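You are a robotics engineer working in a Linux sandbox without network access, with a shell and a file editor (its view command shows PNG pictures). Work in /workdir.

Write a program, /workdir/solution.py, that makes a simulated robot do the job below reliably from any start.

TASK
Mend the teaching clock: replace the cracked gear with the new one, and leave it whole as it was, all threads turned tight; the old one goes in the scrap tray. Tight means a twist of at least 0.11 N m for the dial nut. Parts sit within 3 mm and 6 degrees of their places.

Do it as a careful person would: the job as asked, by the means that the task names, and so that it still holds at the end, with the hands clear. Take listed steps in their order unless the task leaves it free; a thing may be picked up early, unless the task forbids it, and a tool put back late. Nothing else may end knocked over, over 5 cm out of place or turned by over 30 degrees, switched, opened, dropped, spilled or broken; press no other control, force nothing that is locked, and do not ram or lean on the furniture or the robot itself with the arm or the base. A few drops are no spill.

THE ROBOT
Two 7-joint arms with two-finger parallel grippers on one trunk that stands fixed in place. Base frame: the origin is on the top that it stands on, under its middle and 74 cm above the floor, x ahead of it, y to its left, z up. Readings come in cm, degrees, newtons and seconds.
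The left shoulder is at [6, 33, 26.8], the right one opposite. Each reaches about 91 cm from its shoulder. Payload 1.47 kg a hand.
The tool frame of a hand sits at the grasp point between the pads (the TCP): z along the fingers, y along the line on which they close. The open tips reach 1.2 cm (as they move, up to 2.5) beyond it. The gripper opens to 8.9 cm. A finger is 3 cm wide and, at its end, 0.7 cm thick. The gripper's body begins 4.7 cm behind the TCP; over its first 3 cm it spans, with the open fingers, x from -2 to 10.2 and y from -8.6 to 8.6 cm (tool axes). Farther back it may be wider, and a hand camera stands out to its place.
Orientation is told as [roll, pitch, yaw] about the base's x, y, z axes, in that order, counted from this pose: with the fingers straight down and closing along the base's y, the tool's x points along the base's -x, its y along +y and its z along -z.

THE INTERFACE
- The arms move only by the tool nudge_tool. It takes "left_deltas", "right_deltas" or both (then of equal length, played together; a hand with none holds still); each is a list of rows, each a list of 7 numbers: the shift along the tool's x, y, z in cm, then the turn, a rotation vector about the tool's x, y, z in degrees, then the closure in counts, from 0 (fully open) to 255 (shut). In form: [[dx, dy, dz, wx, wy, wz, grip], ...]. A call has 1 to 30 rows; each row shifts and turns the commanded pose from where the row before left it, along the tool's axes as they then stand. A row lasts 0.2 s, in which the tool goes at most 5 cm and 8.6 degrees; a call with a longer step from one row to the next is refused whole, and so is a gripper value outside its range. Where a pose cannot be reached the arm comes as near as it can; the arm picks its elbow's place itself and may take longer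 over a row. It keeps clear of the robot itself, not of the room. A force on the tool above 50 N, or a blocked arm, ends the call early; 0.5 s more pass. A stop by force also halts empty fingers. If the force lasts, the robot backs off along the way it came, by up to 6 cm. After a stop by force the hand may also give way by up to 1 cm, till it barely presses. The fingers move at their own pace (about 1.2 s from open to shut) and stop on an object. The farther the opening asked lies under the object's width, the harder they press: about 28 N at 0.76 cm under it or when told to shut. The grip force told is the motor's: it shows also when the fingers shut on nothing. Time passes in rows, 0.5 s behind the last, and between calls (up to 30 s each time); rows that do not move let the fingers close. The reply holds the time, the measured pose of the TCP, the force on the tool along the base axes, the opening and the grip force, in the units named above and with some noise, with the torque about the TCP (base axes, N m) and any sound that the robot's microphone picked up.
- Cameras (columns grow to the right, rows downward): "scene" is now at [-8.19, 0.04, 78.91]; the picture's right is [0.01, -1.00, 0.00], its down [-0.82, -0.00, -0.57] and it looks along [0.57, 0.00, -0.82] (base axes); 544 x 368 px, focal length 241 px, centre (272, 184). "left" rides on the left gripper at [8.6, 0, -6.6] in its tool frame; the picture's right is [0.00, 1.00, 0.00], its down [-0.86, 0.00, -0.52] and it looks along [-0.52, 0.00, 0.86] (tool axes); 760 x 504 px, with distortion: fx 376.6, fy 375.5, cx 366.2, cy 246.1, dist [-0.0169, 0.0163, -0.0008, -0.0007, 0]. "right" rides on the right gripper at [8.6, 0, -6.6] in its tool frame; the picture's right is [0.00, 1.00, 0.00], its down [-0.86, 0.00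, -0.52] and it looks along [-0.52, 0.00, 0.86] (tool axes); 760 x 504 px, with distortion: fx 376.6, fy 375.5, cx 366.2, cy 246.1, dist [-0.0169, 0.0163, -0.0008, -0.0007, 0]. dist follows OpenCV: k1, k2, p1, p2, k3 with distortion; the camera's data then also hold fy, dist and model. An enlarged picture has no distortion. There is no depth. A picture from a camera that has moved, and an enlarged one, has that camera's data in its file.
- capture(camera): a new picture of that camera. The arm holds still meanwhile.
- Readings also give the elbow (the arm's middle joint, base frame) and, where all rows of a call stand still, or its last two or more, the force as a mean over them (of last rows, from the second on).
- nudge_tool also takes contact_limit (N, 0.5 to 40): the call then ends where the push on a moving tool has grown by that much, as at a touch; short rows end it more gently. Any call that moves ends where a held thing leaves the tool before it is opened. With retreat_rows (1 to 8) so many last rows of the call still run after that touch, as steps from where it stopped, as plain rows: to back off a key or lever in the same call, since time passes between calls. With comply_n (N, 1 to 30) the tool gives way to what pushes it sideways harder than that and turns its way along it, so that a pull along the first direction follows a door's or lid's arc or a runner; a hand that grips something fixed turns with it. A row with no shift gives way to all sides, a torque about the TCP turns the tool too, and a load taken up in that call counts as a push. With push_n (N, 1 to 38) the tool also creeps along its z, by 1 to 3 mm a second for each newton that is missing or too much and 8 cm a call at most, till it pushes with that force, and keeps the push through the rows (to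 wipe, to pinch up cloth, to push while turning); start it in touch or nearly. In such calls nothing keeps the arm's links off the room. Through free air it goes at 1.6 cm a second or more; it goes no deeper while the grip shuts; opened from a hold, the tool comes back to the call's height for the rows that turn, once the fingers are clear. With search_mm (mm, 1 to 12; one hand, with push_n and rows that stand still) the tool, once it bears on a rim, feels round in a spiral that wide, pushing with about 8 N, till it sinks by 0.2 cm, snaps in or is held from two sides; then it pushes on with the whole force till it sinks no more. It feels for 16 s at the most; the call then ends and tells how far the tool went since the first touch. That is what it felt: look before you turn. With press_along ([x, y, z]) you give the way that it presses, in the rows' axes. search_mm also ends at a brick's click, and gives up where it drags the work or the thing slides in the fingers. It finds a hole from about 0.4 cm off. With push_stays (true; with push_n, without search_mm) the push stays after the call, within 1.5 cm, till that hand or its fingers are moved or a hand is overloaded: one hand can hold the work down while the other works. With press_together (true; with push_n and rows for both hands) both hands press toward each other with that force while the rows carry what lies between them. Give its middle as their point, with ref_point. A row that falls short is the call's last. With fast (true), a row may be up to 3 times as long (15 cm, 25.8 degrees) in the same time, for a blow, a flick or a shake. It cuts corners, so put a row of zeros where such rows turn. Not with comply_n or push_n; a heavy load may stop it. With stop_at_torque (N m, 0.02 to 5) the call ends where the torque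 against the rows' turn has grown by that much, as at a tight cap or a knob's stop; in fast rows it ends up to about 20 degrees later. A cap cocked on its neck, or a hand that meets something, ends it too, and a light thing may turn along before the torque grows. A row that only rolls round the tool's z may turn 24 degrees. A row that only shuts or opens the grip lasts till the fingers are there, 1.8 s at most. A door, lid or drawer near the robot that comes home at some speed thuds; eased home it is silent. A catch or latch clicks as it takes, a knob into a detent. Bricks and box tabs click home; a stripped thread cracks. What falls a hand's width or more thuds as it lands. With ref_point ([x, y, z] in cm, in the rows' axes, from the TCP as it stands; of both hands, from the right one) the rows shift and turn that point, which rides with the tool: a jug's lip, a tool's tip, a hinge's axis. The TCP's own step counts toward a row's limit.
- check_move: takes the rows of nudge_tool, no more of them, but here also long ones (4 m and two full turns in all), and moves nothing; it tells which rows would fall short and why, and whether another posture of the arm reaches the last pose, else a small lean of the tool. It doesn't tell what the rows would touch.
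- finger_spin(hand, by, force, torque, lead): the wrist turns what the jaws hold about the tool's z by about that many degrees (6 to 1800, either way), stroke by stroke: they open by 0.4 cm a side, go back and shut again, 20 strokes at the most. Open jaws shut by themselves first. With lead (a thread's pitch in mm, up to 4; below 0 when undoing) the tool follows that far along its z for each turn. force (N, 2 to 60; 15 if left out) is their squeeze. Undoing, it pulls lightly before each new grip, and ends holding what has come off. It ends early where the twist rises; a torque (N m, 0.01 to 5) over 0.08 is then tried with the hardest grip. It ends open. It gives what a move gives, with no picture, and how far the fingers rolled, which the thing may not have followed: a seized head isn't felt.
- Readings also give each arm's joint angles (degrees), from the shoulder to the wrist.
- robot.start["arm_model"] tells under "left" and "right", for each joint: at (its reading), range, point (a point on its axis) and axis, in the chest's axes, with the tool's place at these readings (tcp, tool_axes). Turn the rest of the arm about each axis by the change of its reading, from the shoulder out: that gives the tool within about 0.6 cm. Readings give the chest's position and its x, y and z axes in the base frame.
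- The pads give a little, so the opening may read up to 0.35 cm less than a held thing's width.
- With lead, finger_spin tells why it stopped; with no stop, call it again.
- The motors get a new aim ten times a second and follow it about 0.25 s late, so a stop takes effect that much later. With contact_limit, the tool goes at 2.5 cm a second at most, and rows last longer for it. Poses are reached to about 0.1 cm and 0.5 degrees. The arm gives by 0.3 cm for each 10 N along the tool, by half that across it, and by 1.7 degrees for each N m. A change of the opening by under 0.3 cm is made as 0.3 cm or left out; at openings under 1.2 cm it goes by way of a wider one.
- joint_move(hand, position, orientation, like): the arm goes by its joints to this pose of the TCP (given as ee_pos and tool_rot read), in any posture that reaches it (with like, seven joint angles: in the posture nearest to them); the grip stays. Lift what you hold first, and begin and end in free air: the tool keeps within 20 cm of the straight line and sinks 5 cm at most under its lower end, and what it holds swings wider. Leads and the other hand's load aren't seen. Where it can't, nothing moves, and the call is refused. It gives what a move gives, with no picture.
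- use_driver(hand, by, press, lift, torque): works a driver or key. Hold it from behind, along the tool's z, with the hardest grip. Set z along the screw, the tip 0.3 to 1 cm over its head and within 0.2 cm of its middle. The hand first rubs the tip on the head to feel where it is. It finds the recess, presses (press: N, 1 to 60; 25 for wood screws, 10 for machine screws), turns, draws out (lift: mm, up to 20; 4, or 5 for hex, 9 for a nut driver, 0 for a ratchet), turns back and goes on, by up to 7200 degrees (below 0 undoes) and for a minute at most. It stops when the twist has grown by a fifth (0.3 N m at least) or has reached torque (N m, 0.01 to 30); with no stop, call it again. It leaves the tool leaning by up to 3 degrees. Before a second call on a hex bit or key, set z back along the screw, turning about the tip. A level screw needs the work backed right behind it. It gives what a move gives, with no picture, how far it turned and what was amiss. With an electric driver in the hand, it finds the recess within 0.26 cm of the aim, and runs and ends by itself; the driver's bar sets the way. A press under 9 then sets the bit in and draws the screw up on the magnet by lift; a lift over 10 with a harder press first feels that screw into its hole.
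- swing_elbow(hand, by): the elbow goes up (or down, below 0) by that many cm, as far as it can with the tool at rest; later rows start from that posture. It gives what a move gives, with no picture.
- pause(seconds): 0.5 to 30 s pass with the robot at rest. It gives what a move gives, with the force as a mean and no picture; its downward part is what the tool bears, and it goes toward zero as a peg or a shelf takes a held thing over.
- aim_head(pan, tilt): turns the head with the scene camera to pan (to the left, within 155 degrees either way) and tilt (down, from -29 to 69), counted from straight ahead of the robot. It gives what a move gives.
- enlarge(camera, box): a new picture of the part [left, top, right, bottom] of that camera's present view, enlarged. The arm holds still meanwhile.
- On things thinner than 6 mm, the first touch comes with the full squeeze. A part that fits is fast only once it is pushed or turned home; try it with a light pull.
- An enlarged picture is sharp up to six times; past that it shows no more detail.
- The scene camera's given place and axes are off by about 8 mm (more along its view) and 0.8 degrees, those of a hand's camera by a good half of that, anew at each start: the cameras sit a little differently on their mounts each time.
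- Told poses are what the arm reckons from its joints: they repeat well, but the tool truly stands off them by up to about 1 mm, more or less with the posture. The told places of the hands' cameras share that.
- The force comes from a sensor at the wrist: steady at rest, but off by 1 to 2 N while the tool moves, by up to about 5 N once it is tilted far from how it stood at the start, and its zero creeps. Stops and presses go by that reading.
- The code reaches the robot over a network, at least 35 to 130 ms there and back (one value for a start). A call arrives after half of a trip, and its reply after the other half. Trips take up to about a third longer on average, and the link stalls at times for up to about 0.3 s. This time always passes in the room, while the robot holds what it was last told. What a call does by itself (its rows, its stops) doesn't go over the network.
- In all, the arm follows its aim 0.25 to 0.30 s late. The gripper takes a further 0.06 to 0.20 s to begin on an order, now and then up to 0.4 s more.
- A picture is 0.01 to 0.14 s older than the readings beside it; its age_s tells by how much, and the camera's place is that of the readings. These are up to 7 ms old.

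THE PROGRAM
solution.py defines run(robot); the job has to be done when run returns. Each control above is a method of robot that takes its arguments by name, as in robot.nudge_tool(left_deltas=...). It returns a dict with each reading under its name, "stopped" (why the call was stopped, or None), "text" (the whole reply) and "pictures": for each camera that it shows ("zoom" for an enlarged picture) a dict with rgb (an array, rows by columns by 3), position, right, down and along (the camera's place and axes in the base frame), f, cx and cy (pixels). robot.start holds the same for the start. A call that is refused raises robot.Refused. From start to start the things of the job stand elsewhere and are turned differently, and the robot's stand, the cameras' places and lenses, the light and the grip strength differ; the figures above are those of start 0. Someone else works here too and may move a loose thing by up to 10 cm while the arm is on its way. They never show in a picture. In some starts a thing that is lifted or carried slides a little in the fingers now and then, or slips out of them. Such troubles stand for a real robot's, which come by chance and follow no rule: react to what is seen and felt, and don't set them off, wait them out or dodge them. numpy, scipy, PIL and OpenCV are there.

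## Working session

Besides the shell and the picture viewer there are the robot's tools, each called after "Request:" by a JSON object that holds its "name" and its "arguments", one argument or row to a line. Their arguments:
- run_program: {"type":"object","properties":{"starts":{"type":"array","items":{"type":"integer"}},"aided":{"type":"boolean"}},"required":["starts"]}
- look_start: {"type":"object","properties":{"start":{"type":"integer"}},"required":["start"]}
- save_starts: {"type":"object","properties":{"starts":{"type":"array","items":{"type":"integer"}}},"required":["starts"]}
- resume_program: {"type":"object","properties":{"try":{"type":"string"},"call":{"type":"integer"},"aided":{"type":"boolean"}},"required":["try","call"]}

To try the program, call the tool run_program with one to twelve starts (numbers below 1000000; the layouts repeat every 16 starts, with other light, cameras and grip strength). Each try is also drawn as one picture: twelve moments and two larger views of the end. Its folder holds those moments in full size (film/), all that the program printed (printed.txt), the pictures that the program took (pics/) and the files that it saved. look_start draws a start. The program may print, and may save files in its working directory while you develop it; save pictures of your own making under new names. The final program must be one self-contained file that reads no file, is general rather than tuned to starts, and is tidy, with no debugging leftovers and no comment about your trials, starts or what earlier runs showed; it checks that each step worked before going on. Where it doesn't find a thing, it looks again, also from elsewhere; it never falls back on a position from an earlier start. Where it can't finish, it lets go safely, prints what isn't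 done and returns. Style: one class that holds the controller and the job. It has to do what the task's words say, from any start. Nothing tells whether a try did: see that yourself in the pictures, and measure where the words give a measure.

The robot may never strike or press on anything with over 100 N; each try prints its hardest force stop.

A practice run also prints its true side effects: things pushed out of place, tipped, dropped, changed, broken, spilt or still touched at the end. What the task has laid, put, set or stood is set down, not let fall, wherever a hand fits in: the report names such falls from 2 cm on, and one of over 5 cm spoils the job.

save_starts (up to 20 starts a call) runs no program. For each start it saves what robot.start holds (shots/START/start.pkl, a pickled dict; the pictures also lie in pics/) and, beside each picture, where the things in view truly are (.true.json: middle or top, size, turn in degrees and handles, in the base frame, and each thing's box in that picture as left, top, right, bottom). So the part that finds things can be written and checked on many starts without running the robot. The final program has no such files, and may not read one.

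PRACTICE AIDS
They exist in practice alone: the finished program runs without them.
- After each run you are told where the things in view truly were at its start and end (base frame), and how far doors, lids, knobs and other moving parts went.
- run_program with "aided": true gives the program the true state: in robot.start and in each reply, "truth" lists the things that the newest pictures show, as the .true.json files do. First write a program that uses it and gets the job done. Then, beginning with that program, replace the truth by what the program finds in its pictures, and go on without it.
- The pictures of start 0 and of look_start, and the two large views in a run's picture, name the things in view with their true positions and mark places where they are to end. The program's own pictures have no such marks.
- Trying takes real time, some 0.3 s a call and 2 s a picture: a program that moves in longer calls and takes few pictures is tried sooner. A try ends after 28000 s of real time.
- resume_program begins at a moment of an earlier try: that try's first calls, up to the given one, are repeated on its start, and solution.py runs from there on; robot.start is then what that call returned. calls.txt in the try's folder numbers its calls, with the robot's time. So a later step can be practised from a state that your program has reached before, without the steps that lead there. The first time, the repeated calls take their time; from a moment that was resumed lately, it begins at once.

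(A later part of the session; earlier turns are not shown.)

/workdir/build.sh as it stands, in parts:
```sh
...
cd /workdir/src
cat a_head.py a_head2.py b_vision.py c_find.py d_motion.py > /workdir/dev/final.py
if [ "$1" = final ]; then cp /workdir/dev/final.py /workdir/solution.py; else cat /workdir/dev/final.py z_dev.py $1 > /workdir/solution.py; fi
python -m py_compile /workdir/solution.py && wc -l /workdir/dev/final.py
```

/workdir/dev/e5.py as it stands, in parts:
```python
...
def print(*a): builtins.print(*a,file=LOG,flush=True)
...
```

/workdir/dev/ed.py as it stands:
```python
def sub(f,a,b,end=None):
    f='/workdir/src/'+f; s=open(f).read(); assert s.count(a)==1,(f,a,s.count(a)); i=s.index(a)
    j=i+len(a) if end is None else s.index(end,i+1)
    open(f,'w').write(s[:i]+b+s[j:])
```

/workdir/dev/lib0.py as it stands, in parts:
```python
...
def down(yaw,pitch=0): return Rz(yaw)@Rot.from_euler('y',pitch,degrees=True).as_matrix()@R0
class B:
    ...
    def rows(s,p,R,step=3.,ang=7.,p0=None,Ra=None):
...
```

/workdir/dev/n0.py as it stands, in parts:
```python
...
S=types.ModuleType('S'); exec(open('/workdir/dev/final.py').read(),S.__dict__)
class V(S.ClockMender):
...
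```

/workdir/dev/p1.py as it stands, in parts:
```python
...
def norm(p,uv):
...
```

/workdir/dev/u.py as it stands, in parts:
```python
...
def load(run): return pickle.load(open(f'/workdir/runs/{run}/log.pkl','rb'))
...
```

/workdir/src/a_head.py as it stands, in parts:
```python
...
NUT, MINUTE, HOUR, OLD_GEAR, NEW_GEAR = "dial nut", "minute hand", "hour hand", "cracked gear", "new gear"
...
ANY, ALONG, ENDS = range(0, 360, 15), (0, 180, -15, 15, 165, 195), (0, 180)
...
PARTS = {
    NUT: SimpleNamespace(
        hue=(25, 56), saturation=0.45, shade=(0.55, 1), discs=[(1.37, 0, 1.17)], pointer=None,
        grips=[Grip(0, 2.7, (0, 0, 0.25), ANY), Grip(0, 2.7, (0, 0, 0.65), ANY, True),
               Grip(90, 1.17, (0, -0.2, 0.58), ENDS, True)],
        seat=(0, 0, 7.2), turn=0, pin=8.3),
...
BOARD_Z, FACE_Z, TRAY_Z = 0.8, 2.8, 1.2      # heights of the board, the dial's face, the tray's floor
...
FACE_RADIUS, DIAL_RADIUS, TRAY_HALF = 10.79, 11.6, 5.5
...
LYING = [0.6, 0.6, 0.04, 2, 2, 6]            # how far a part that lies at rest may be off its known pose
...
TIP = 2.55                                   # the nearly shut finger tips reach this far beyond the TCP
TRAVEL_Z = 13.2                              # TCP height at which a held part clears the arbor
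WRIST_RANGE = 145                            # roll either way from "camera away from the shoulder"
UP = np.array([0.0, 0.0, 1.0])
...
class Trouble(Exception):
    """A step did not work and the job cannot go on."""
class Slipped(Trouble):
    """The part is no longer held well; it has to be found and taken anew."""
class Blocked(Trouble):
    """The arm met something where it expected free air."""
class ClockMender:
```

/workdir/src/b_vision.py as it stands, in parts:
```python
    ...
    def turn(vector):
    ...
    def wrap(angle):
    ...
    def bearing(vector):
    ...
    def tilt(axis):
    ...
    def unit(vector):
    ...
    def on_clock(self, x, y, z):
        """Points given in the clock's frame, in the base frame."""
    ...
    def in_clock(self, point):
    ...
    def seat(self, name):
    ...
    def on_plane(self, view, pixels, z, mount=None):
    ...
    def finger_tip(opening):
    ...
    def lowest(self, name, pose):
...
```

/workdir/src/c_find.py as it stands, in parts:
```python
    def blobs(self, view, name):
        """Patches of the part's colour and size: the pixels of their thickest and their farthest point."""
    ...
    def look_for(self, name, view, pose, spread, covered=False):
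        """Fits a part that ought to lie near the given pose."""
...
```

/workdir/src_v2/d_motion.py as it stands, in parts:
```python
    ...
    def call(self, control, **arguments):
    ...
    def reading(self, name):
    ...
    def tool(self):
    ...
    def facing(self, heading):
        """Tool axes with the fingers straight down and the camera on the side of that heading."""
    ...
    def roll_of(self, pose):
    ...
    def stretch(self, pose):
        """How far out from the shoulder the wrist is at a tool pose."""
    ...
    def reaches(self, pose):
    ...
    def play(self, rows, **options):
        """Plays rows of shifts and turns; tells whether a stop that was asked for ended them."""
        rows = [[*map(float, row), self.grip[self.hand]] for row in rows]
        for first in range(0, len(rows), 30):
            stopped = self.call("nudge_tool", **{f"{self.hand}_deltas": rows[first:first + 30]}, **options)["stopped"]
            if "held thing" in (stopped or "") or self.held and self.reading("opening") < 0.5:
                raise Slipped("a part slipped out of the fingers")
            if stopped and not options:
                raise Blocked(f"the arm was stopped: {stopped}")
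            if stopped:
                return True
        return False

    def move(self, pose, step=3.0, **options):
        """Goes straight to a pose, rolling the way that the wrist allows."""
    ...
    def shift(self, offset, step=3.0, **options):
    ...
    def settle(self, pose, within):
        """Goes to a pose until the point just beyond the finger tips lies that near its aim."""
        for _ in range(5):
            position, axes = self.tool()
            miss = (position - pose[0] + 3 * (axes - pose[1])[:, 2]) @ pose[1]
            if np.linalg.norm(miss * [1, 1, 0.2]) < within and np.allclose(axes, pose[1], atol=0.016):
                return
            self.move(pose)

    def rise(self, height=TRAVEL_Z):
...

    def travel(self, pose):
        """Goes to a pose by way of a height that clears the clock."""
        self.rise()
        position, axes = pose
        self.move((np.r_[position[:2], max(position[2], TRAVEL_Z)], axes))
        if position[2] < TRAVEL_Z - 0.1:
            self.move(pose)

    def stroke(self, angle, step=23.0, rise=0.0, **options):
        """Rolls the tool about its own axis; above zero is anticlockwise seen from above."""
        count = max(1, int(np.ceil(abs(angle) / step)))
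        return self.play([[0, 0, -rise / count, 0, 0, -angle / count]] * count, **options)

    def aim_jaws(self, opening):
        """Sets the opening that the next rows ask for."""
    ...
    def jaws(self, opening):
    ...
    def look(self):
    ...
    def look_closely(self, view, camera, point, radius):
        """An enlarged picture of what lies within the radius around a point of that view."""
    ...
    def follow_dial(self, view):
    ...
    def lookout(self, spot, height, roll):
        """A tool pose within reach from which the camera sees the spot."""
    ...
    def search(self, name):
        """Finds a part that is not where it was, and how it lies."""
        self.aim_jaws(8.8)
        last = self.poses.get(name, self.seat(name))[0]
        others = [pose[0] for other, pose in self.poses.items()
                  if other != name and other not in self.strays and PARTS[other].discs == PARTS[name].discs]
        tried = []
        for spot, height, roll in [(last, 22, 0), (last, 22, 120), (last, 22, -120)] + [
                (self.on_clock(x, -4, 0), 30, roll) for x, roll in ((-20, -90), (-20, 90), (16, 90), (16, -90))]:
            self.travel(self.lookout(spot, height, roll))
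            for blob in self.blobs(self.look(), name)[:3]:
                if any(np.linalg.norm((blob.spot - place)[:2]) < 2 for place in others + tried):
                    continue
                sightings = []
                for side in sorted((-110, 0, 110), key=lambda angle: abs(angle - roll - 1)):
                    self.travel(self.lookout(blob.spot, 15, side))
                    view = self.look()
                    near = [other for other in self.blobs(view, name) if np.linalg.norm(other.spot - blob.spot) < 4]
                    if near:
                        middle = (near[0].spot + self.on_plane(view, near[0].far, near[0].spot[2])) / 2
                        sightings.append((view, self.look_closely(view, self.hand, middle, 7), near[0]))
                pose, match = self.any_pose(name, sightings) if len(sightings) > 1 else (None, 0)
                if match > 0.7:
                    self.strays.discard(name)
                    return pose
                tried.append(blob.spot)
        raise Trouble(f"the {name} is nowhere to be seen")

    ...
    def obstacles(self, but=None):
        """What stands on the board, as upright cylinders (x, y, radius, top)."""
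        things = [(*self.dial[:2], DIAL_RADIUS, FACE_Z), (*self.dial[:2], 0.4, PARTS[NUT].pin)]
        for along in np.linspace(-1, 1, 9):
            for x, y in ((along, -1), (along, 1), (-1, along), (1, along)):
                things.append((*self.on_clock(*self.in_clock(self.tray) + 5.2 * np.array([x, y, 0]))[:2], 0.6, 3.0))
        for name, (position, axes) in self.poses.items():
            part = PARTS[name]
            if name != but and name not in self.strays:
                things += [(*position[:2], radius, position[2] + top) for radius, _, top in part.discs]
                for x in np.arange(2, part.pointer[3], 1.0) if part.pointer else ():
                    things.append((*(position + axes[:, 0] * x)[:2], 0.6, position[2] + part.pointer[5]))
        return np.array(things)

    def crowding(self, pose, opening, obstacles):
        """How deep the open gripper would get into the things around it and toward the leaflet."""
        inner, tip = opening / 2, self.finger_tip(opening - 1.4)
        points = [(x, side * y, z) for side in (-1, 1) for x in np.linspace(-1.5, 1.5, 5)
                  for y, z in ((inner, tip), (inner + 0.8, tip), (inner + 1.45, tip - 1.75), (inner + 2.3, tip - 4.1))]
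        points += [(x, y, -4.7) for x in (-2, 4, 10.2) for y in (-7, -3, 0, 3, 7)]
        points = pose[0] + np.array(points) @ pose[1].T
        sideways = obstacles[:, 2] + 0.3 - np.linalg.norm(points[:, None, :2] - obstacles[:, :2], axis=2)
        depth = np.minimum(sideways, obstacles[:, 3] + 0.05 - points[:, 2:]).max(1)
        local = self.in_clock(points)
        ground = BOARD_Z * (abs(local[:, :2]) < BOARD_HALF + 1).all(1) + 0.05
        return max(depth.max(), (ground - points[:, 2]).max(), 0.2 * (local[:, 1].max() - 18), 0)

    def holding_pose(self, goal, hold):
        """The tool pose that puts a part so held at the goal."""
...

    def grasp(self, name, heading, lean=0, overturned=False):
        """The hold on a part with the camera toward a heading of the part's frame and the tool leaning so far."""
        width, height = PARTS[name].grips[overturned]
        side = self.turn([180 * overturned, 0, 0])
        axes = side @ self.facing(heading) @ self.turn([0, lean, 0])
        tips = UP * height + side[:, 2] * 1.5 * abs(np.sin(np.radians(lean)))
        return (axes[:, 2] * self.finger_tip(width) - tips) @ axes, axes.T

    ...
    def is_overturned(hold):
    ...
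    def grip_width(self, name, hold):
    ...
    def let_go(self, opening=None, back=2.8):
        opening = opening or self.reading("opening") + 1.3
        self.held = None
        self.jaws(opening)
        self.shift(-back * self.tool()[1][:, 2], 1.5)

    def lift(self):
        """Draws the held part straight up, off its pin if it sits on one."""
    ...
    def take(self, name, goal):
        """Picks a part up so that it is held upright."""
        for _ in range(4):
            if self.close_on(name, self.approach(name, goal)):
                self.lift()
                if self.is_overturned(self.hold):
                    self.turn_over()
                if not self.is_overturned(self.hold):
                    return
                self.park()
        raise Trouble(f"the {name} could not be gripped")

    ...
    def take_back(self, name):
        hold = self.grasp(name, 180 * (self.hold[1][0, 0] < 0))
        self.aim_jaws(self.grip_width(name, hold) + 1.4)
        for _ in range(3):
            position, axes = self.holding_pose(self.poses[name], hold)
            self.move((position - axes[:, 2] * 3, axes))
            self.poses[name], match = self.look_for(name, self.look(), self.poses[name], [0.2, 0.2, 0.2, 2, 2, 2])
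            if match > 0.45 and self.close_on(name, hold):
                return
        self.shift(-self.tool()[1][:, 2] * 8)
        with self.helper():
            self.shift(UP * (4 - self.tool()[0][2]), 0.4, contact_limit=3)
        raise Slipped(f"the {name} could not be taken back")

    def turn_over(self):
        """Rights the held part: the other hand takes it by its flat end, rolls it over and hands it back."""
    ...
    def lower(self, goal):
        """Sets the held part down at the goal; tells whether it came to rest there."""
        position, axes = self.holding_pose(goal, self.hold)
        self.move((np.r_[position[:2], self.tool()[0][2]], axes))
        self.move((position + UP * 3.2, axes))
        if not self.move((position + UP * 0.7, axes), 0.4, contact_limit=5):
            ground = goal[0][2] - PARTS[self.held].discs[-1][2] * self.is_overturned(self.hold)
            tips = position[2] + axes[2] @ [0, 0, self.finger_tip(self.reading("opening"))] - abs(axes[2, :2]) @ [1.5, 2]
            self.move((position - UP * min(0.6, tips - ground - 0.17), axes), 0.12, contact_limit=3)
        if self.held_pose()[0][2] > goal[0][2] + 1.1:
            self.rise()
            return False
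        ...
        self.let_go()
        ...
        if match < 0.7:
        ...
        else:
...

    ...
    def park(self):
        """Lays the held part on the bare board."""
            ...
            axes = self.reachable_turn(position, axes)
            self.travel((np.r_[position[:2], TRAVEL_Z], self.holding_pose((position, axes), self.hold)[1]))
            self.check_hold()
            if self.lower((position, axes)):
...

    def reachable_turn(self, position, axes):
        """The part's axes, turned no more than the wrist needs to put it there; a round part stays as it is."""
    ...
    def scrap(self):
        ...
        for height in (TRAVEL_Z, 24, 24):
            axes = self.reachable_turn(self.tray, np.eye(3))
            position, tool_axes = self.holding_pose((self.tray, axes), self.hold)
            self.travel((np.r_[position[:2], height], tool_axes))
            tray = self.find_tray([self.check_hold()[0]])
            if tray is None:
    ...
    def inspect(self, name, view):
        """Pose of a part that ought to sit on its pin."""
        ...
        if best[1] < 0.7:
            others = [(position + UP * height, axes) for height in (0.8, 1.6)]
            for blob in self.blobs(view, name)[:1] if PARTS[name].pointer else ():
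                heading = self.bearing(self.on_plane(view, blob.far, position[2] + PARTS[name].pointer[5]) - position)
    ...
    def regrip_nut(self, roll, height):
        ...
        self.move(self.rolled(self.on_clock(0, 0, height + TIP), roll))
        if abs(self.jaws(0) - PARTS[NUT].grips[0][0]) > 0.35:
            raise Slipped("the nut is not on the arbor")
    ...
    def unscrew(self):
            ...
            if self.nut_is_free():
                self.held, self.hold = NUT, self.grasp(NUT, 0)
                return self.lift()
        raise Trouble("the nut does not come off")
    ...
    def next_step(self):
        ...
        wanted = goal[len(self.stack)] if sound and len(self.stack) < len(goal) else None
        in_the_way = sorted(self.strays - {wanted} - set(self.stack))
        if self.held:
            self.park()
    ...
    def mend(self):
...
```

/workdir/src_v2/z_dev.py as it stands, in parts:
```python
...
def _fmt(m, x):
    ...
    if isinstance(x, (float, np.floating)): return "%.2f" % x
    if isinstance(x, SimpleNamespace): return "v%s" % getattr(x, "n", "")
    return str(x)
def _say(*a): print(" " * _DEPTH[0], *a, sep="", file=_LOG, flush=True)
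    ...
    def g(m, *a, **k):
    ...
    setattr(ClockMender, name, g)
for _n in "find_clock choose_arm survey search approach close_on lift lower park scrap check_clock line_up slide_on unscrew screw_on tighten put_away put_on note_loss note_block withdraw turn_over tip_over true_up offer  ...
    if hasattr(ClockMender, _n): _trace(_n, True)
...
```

```bash
cd /workdir/src; cat > /tmp/e2.py <<'E'
from ed import sub
f='d_motion.py'
sub(f,'''            if "held thing" in (stopped or "")''','''            if "held thing" in stopped or self.held and self.reading("opening") < 0.3 * self.taken.width:
                raise Slipped("a part slipped out of the fingers")
            if "blocked" in stopped or stopped and not options:
                raise Blocked(f"the arm was stopped: {stopped}")
''',end='            if stopped:\n')
sub(f,'''            stopped = self.call("nudge_tool", **{f"{self.hand}_deltas": rows[first:first + 30]}, **options)["stopped"]
''','''            reply = self.call("nudge_tool", **{f"{self.hand}_deltas": rows[first:first + 30]}, **options)
            stopped = reply["stopped"] or ""
''')
sub(f,'''            if np.linalg.norm(miss * [1, 1, 0.2]) < within and np.allclose(axes, pose[1], atol=0.016):
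                return
''','''            there = np.linalg.norm(miss * [1, 1, 0.2]) < within and np.allclose(axes, pose[1], atol=0.016)
            if there or np.linalg.norm(self.reading("wrist_force")) > 9:
                return
''')
sub(f,'''    def travel(self, pose):''','''    def travel(self, pose):
        """Goes to a pose by way of a height that clears the clock; tells whether it met something on the way down."""
        self.rise()
        position, axes = pose
        self.move((np.r_[position[:2], max(position[2], TRAVEL_Z)], axes))
        return position[2] < TRAVEL_Z - 0.1 and self.move(pose, 0.5, contact_limit=6)

''',end='    def stroke(')
sub(f,'''                sightings = []
''','''                sightings = []
                for side in sorted((-110, 0, 110), key=lambda angle: abs(angle - roll - 1)):
                    self.travel(self.lookout(blob.spot, 15, side))
                    view = self.look()
                    for other in self.blobs(view, name):
                        gaps = np.linalg.norm(other.track - blob.track, axis=1)
                        if gaps.min() < 3:
                            middle = self.on_plane(view, (other.middle + other.far) / 2, other.track[gaps.argmin(), 2])
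                            sightings.append((view, self.look_closely(view, self.hand, middle, 7), other))
                            break
''',end='                pose, match = self.any_pose')
sub(f,'''        things = [(*self.dial[:2], DIAL_RADIUS, FACE_Z), (*self.dial[:2], 0.4, PARTS[NUT].pin)]
''','''        things = [(*self.dial[:2], DIAL_RADIUS, FACE_Z)]
        things += [(*self.seat(name)[0][:2], 0.45, PARTS[name].pin) for name in (NUT, NEW_GEAR)]
''')
sub(f,'''                for x in np.arange(2, part.pointer[3], 1.0) if''','''                for x in np.arange(1.5, part.pointer[3], 0.5) if part.pointer else ():
                    half, neck, barb, _, _, top = part.pointer
                    point = position + axes @ [x, 0, top]
                    things.append((*point[:2], barb if abs(x - neck - 0.3) < 0.6 else half, point[2] + 0.1))
''',end='        return np.array(things)')
sub(f,'''        inner, tip = opening / 2, self.finger_tip(opening - 1.4)
''','''        inner, tip = opening / 2, self.finger_tip(opening - 1.4)
        profile = (0, 0), (0.8, 0), (1.0, 0.6), (1.25, 1.2), (1.45, 1.75), (1.9, 2.9), (2.3, 4.1)
        points = [(x, side * (inner + out), tip - back)
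                  for side in (-1, 1) for x in np.linspace(-1.5, 1.5, 5) for out, back in profile]
''',end='        points += [(x, y, -4.7)')
sub(f,'''    def grasp(self, name, heading''','''    def grasp(self, grip, heading, lean=0, play=1.4):
        """Works a grip out with the camera toward a heading of the part's frame and the tool leaning so far."""
        side = self.turn([-grip.roll, 0, 0])
        axes = side @ self.facing(heading) @ self.turn([0, lean, 0])
        tips = grip.spot + side[:, 2] * 1.5 * abs(np.sin(np.radians(lean)))
        hold = (axes[:, 2] * self.finger_tip(grip.width) - tips) @ axes, axes.T
        return SimpleNamespace(grip=grip, heading=heading, lean=lean, hold=hold, opening=grip.width + play)

    def grasps(self, name, pose):
        """The ways to take a part that lies like this."""
        roll = self.bearing(pose[1][2, :0:-1])
        for grip in PARTS[name].grips[:1 if name in self.stack else None]:
            if abs(self.wrap(grip.roll - roll)) < 55:
                for heading in grip.headings:
                    for lean in (0, -6, 6, -12, 12, -20, 20)[:3 if grip.makeshift else None]:
                        for play in (1.4, 0.9):
                            yield self.grasp(grip, heading, lean, play)

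    def plan_grasp(self, name, pose, goal):
        """The grasp that is clear and within reach here and, if it can be, at the goal."""
        obstacles, choices = self.obstacles(name), []
        for grasp in self.grasps(name, pose):
            here, grip = self.holding_pose(pose, grasp.hold), grasp.grip
            if not self.reaches(here) or self.tilt(-here[1][:, 2]) > 55:
                continue
            hover = here[0] - here[1][:, 2] * HOVER, here[1]
            cost = (80 * max(self.crowding(at, grasp.opening, obstacles) for at in (here, hover))
                    + 70 * sum(np.linalg.norm(at - here[0]) < 0.7 and abs(axes[:, 1] @ here[1][:, 1]) > 0.95
                               for at, axes in self.balked)
                    + abs(grasp.lean) + 25 * grip.makeshift + 16 * (1.4 + grip.width - grasp.opening)
                    + 6 * max(self.stretch(here) - self.span, 0)
                    + abs(self.roll_of(here) - self.roll_of(self.tool())) / 100)
            if grip.headings is ALONG:
                backward = grasp.heading > 90
                cost += 8 * (grasp.heading % 180 > 0) + (20 * (not backward) if grip.roll else 4 * backward)
            if grip is PARTS[name].grips[0]:
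                there = self.holding_pose(goal, grasp.hold)
                cost += min(20 * self.crowding(there, grasp.opening, obstacles) + 24 * (not self.reaches(there)), 24)
            choices.append((cost, grasp))
        if not choices:
            raise Trouble(f"the {name} lies out of reach")
        return min(choices, key=lambda choice: choice[0])[1]

    def locate(self, name):
        """Looks for a part that got away; one that has landed on its pin counts as sitting wrongly there."""
        position, _ = self.poses[name] = self.search(name)
        if np.linalg.norm((position - self.seat(name)[0])[:2]) < 0.5 and position[2] < PARTS[name].pin - 0.1:
            self.stack += [name] * (name not in self.stack)
            self.misfits.add(name)
            raise Slipped(f"the {name} has fallen back on its pin")
        self.stack = [other for other in self.stack if other != name]
        self.misfits.discard(name)

    def approach(self, name, goal):
        """Hovers over the part and looks at it; gives the grasp planned for it."""
        for _ in range(8):
            if name in self.strays:
                self.locate(name)
            pose = self.poses[name]
            if 55 < self.tilt(pose[1][:, 2]) < 125 and self.tip_over(name):
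                continue
            grasp = self.plan_grasp(name, pose, goal)
            position, axes = self.holding_pose(pose, grasp.hold)
            self.aim_jaws(grasp.opening)
            if self.travel((position - axes[:, 2] * HOVER, axes)):
                self.balked.append((position, axes))
                continue
            view = self.look()
            if name in self.stack:
                self.follow_dial(view)
                found, match = self.inspect(name, view)
            else:
                found, match = self.look_for(name, view, pose, LYING, covered=True)
            if match > (0.45 if name in self.stack else 0.7):
                self.poses[name] = found
                if np.linalg.norm(found[0] - pose[0]) < 1 and found[1][:, 0] @ pose[1][:, 0] > 0.9:
                    return grasp
            else:
                self.strays.add(name)
        raise Trouble(f"the {name} could not be approached")

    def tip_over(self, name):
        """Pushes a part that stands on its rim over onto its underside; tells whether there was room for that."""
        (position, axes), (radius, _, height) = self.poses[name], PARTS[name].discs[0]
        obstacles, choices, length = self.obstacles(name), [], 1.4 + 0.7 * radius
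        for sign in (1, -1) if name == NUT else (1,):
            way = self.unit(-sign * axes[:, 2] * [1, 1, 0])
            start = position + axes[:, 2] * height / 2 - way * (height / 2 + 1.7) + UP * (0.6 * radius + TIP)
            for heading in (90, -90):
                pose = start, self.facing(self.bearing(way) + heading)
                crowding = max(self.crowding((start + way * far, pose[1]), 0, obstacles) for far in (0, length))
                choices.append((crowding + (not self.reaches(pose)) + abs(self.roll_of(pose)) / 2000, pose, way))
        cost, pose, way = min(choices, key=lambda choice: choice[0])
        if cost > 0.1 and any(self.grasps(name, (position, axes))):
            return False
        self.aim_jaws(0)
        if not self.travel(pose):
            self.shift(way * length, 0.2, contact_limit=4)
            self.shift(-way * 0.5)
        self.rise()
        self.strays.add(name)
        return True

    def close_on(self, name, grasp):
        """Goes down around the part and shuts the jaws; tells whether they hold it."""
        pose, width = self.holding_pose(self.poses[name], grasp.hold), grasp.grip.width
        self.settle((pose[0] - pose[1][:, 2] * (HOVER - 0.4), pose[1]), 0.12)
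        self.move(pose, 0.4, contact_limit=5)
        if np.linalg.norm(self.tool()[0] - pose[0]) < 0.4 and abs(self.jaws(0) - width) < min(0.35, 0.7 * width):
            position, axes = self.tool()
            x, _, z = (self.poses[name][0] - position) @ axes
            self.held, self.taken, self.hold = name, grasp.grip, (np.array([x, grasp.hold[0][1], z]), grasp.hold[1])
            self.balked.clear()
            return True
        self.balked.append(pose)
        self.let_go(grasp.opening)
        return False

    def let_go(self, opening=None, back=HOVER):
''',end='        opening = opening or self.reading')
sub(f,'''        for _ in range(4):
            if self.close_on(name, self.approach(name, goal)):''','''        for _ in range(8):
            if self.close_on(name, self.approach(name, goal)):
                self.lift()
                if self.taken.roll and not self.taken.makeshift:
                    self.turn_over()
                if self.taken is PARTS[name].grips[0]:
                    return
                self.park()
''',end='        raise Trouble(f"the {name} could not be gripped")')
sub(f,'''        hold = self.grasp(name, 180 * (self.hold[1][0, 0] < 0))
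        self.aim_jaws(self.grip_width(name, hold) + 1.4)
        for _ in range(3):
            position, axes = self.holding_pose(self.poses[name], hold)
''','''        grasp = self.grasp(PARTS[name].grips[0], 180 * (self.hold[1][0, 0] < 0))
        self.aim_jaws(grasp.opening)
        for _ in range(3):
            position, axes = self.holding_pose(self.poses[name], grasp.hold)
''')
sub(f,'if match > 0.45 and self.close_on(name, hold):','if match > 0.45 and self.close_on(name, grasp):')
sub(f,'''            ground = goal[0][2] - PARTS[self.held].discs[-1][2] * self.is_overturned(self.hold)
''','''            ground = self.lowest(self.held, goal)
''')
sub(f,'''            if self.is_overturned(self.hold):
                position, axes = position + UP * PARTS[self.held].discs[-1][2], axes @ self.turn([180, 0, 0])
''','''            axes = axes @ self.turn([self.taken.roll, 0, 0])
            position = position + UP * (BOARD_Z - self.lowest(self.held, (position, axes)))
''')
sub(f,'''            self.travel((np.r_[position[:2], TRAVEL_Z], self.holding_pose((position, axes), self.hold)[1]))
''','''            self.travel(self.above((position, axes)))
''')
sub(f,'''    def grasp(self, grip, heading''','''    def above(self, goal, height=TRAVEL_Z):
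        """The tool pose that holds the held part over its goal."""
        position, axes = self.holding_pose(goal, self.hold)
        return np.r_[position[:2], height], axes

    def grasp(self, grip, heading''')
sub(f,'''            axes = self.reachable_turn(self.tray, np.eye(3))
            position, tool_axes = self.holding_pose((self.tray, axes), self.hold)
            self.travel((np.r_[position[:2], height], tool_axes))
''','''            self.travel(self.above((self.tray, self.reachable_turn(self.tray, np.eye(3))), height))
''')
sub(f,'PARTS[NUT].grips[0][0]) > 0.35','PARTS[NUT].grips[0].width) > 0.35')
sub(f,'''                self.held, self.hold = NUT, self.grasp(NUT, 0)
''','''                self.held, self.taken = NUT, PARTS[NUT].grips[0]
                self.hold = self.grasp(self.taken, 0).hold
''')
sub(f,'''        in_the_way = sorted(self.strays - {wanted} - set(self.stack))
''','''        on_dial = {name for name, pose in self.poses.items() if np.hypot(*self.in_clock(pose[0])[:2]) < DIAL_RADIUS}
        in_the_way = sorted((self.strays | on_dial) - {wanted} - set(self.stack))
''')
sub('a_head.py','TRAVEL_Z = 13.2','HOVER = 2.8                                  # the hand looks at a part from so far above its grasp\nTRAVEL_Z = 13.2')
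sub('z_dev.py','''    if isinstance(x, SimpleNamespace): return''','''    if isinstance(x, SimpleNamespace) and hasattr(x, "grip"): return "grasp(r%d w%.1f %s h%d l%d o%.1f)" % (x.grip.roll, x.grip.width, x.grip.spot, x.heading, x.lean, x.opening)
    if isinstance(x, SimpleNamespace): return''')
E
PYTHONPATH=../dev python /tmp/e2.py; cd ..; ./build.sh; cat > dev/n30.py <<'E'
from n0 import *
def pose(m,x,y,z,r,p,w): return m.on_clock(x,y,z), m.turn(S.UP*m.dial[2])@Rot.from_euler('xyz',[r,p,w],degrees=True).as_matrix()
for run,n,p,stack,v in (('019_start51',S.MINUTE,(4.98,2.59,4.04,-93,4.4,125.8),2,12),('019_start55',S.MINUTE,(2.49,.41,5.54,-2.7,17.6,94.5),2,17),('019_start62',S.MINUTE,(7.56,1.01,2.8,0,0,108.6),2,12),
    ('019_start63',S.MINUTE,(14.3,-.7,.8,0,0,98),2,54),('019_start53',S.HOUR,(-3.33,-2.02,4.99,179.7,.4,-76.9),1,30)):
    m=V(run); sts=pickle.load(open(f'/workdir/runs/{run}/states.pkl','rb'))
    m.v(v); k=sorted(sts)[1]; m.__dict__.update(pickle.loads(sts[k])); m.stack=m.stack[:stack]; m.poses[n]=P=pose(m,*p)
    if n==S.HOUR: del m.poses[S.MINUTE]
    for i in range(3):
        t0=time.time(); g=m.plan_grasp(n,P,m.seat(n)); t=m.holding_pose(P,g.hold)
        print(run,g.grip[:3],g.heading,g.lean,round(g.opening,1),m.f(t),'crowd %.2f  %.2fs'%(m.crowding(t,g.opening,m.obstacles(n)),time.time()-t0)); m.balked.append(t)
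E
cd dev; export OMP_NUM_THREADS=1; python n30.py
```

```text
1466 /workdir/dev/final.py
019_start51 (-90, 0.32, (4.4, 0.35, 0.28)) 180 0 1.7 <2.00 6.05 5.88|-177 -4.4 -54> crowd 0.00  0.02s
019_start51 (-90, 0.32, (5.8, 0.35, 0.28)) 180 0 1.7 <1.18 7.19 5.77|-177 -4.4 -54> crowd 0.00  0.02s
019_start51 (-90, 0.32, (3, 0.35, 0.28)) 180 0 1.2 <2.81 4.92 5.99|-177 -4.4 -54> crowd 0.02  0.02s
019_start55 (0, 0.6, (3, 0, 0.12)) 0 0 2.0 <2.08 4.05 7.18|177 17.6 94> crowd 0.00  0.15s
019_start55 (0, 0.6, (4.4, 0, 0.12)) 0 0 2.0 <1.97 5.39 6.75|177 17.6 94> crowd 0.00  0.16s
019_start55 (0, 2.2, (0, 0, 0.56)) 75 0 3.6 <2.27 1.33 8.50|-164 7.0 171> crowd 0.00  0.16s
019_start62 (0, 0.6, (3, 0, 0.12)) 180 0 2.0 <6.60 3.85 5.47|180 0.0 -71> crowd 0.00  0.12s
019_start62 (0, 0.6, (4.4, 0, 0.12)) 180 0 2.0 <6.16 5.18 5.47|180 0.0 -71> crowd 0.00  0.12s
019_start62 (0, 0.6, (5.8, 0, 0.12)) 180 0 2.0 <5.71 6.51 5.47|180 0.0 -71> crowd 0.00  0.11s
019_start63 (0, 2.2, (0, 0, 0.56)) 240 0 3.6 <14.30 -0.70 3.91|180 0.0 -22> crowd 0.00  0.12s
019_start63 (0, 2.2, (0, 0, 0.56)) 270 0 3.6 <14.30 -0.70 3.91|180 0.0 8> crowd 0.00  0.12s
019_start63 (0, 0.6, (5.8, 0, 0.12)) 180 6 2.0 <13.46 5.31 3.61|180 -6.0 -82> crowd 0.00  0.12s
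019_start53 (180, 6.8, (0, 0, 1.05)) 180 0 8.2 <-3.32 -2.02 5.82|-180 -0.4 103> crowd 0.26  0.05s
019_start53 (180, 6.8, (0, 0, 1.05)) 165 -20 8.2 <-3.30 -1.38 6.22|-180 19.7 88> crowd 0.02  0.05s
019_start53 (180, 6.8, (0, 0, 1.05)) 180 20 8.2 <-3.18 -2.65 6.22|-180 -20.4 103> crowd 0.31  0.05s
```

```bash
cd /workdir/src; cat > /tmp/e3.py <<'E'
from ed import sub
f='d_motion.py'
sub(f,'''            cost = (80 * max(self.crowding(at''','''            crowding = max(self.crowding(at, grasp.opening, obstacles) for at in (here, hover))
            balks = sum(np.linalg.norm(at - here[0]) < 0.7 and abs(axes[:, 1] @ here[1][:, 1]) > 0.95
                        for at, axes in self.balked)
            cost = (80 * crowding + 300 * max(crowding - 0.2, 0) + 70 * balks + 42 * grip.makeshift
                    + abs(grasp.lean) + 16 * (1.4 + grip.width - grasp.opening)
''',end='                    + 6 * max(self.stretch(here)')
sub(f,'''+ 24 * (not self.reaches(there)), 24)''','''+ 40 * (not self.reaches(there)), 40)''')
sub(f,'''            others = [(position + UP * height, axes) for height in (0.8, 1.6)]
''','''            others = [(position + UP * height, axes) for height in (0.8, 1.6)] + [self.poses[name]]
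''')
sub('z_dev.py','survey search approach','survey search locate approach')
E
PYTHONPATH=../dev python /tmp/e3.py; cat > ../dev/xdrop.py <<'E'
# dev: let go of parts at random moments after lift-off, to exercise the recovery
def dev_main(robot):
    rng = np.random.default_rng(int(abs(np.sum(robot.start["left_ee_pos"]) + np.sum(robot.start["right_ee_pos"])) * 1000))
    st = dict(n=0, left=None, per={})
    lift, call = ClockMender.lift, ClockMender.call
    def lift2(m):
        st["left"] = None
        p = {NUT: 0.4, MINUTE: 0.6}.get(m.held, 0.12)
        if st["n"] < 5 and st["per"].get(m.held, 0) < 3 and rng.random() < p:
            st["left"] = int(rng.integers(6, 15)) if m.held in m.stack else int(rng.integers(4, 13))
        return lift(m)
    def call2(m, control, **k):
        key = m.hand + "_deltas"
        if st["left"] is not None and control == "nudge_tool" and m.held:
            rows = k[key]
            if st["left"] < len(rows):
                rows = rows[:st["left"] + 3]
                g = int(np.interp(m.reading("opening") + 1.0, [0, 1.2, 2.28, 3.29, 5.4, 8.88], [255, 220, 190, 160, 100, 0]))
                for row in rows[max(st["left"] - 2, 0):]: row[6] = g
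                k[key] = rows + [[0] * 6 + [g]] * 2; st["left"] = None; m.grip[m.hand] = g
                call(m, control, **k); _say("DROPPED ", m.held); st["n"] += 1; st["per"][m.held] = st["per"].get(m.held, 0) + 1
                raise Slipped("dev drop")
            st["left"] -= len(rows)
        elif control == "capture": st["left"] = None
        return call(m, control, **k)
    ClockMender.lift, ClockMender.call = lift2, call2
    ClockMender(robot).mend()
E
cd ..; ./build.sh /workdir/dev/xdrop.py; cd dev; OMP_NUM_THREADS=1 python n30.py
```

```text
1467 /workdir/dev/final.py
019_start51 (-90, 0.32, (4.4, 0.35, 0.28)) 180 0 1.7 <2.00 6.05 5.88|-177 -4.4 -54> crowd 0.00  0.02s
019_start51 (-90, 0.32, (5.8, 0.35, 0.28)) 180 0 1.7 <1.18 7.19 5.77|-177 -4.4 -54> crowd 0.00  0.02s
019_start51 (-90, 0.32, (3, 0.35, 0.28)) 180 0 1.2 <2.81 4.92 5.99|-177 -4.4 -54> crowd 0.02  0.02s
019_start55 (0, 0.6, (3, 0, 0.12)) 0 0 2.0 <2.08 4.05 7.18|177 17.6 94> crowd 0.00  0.16s
019_start55 (0, 0.6, (4.4, 0, 0.12)) 0 0 2.0 <1.97 5.39 6.75|177 17.6 94> crowd 0.00  0.15s
019_start55 (0, 2.2, (0, 0, 0.56)) 75 0 3.6 <2.27 1.33 8.50|-164 7.0 171> crowd 0.00  0.16s
019_start62 (0, 0.6, (3, 0, 0.12)) 180 0 2.0 <6.60 3.85 5.47|180 0.0 -71> crowd 0.00  0.10s
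019_start62 (0, 0.6, (4.4, 0, 0.12)) 180 0 2.0 <6.16 5.18 5.47|180 0.0 -71> crowd 0.00  0.11s
019_start62 (0, 0.6, (5.8, 0, 0.12)) 180 0 2.0 <5.71 6.51 5.47|180 0.0 -71> crowd 0.00  0.11s
019_start63 (0, 2.2, (0, 0, 0.56)) 240 0 3.6 <14.30 -0.70 3.91|180 0.0 -22> crowd 0.00  0.12s
019_start63 (0, 2.2, (0, 0, 0.56)) 270 0 3.6 <14.30 -0.70 3.91|180 0.0 8> crowd 0.00  0.12s
019_start63 (0, 0.6, (5.8, 0, 0.12)) 180 6 2.0 <13.46 5.31 3.61|180 -6.0 -82> crowd 0.00  0.12s
019_start53 (180, 6.8, (0, 0, 1.05)) 165 -20 8.2 <-3.30 -1.38 6.22|-180 19.7 88> crowd 0.02  0.05s
019_start53 (180, 6.8, (0, 0, 1.05)) 180 0 8.2 <-3.32 -2.02 5.82|-180 -0.4 103> crowd 0.26  0.05s
019_start53 (180, 6.8, (0, 0, 1.05)) 180 20 8.2 <-3.18 -2.65 6.22|-180 -20.4 103> crowd 0.31  0.05s
```

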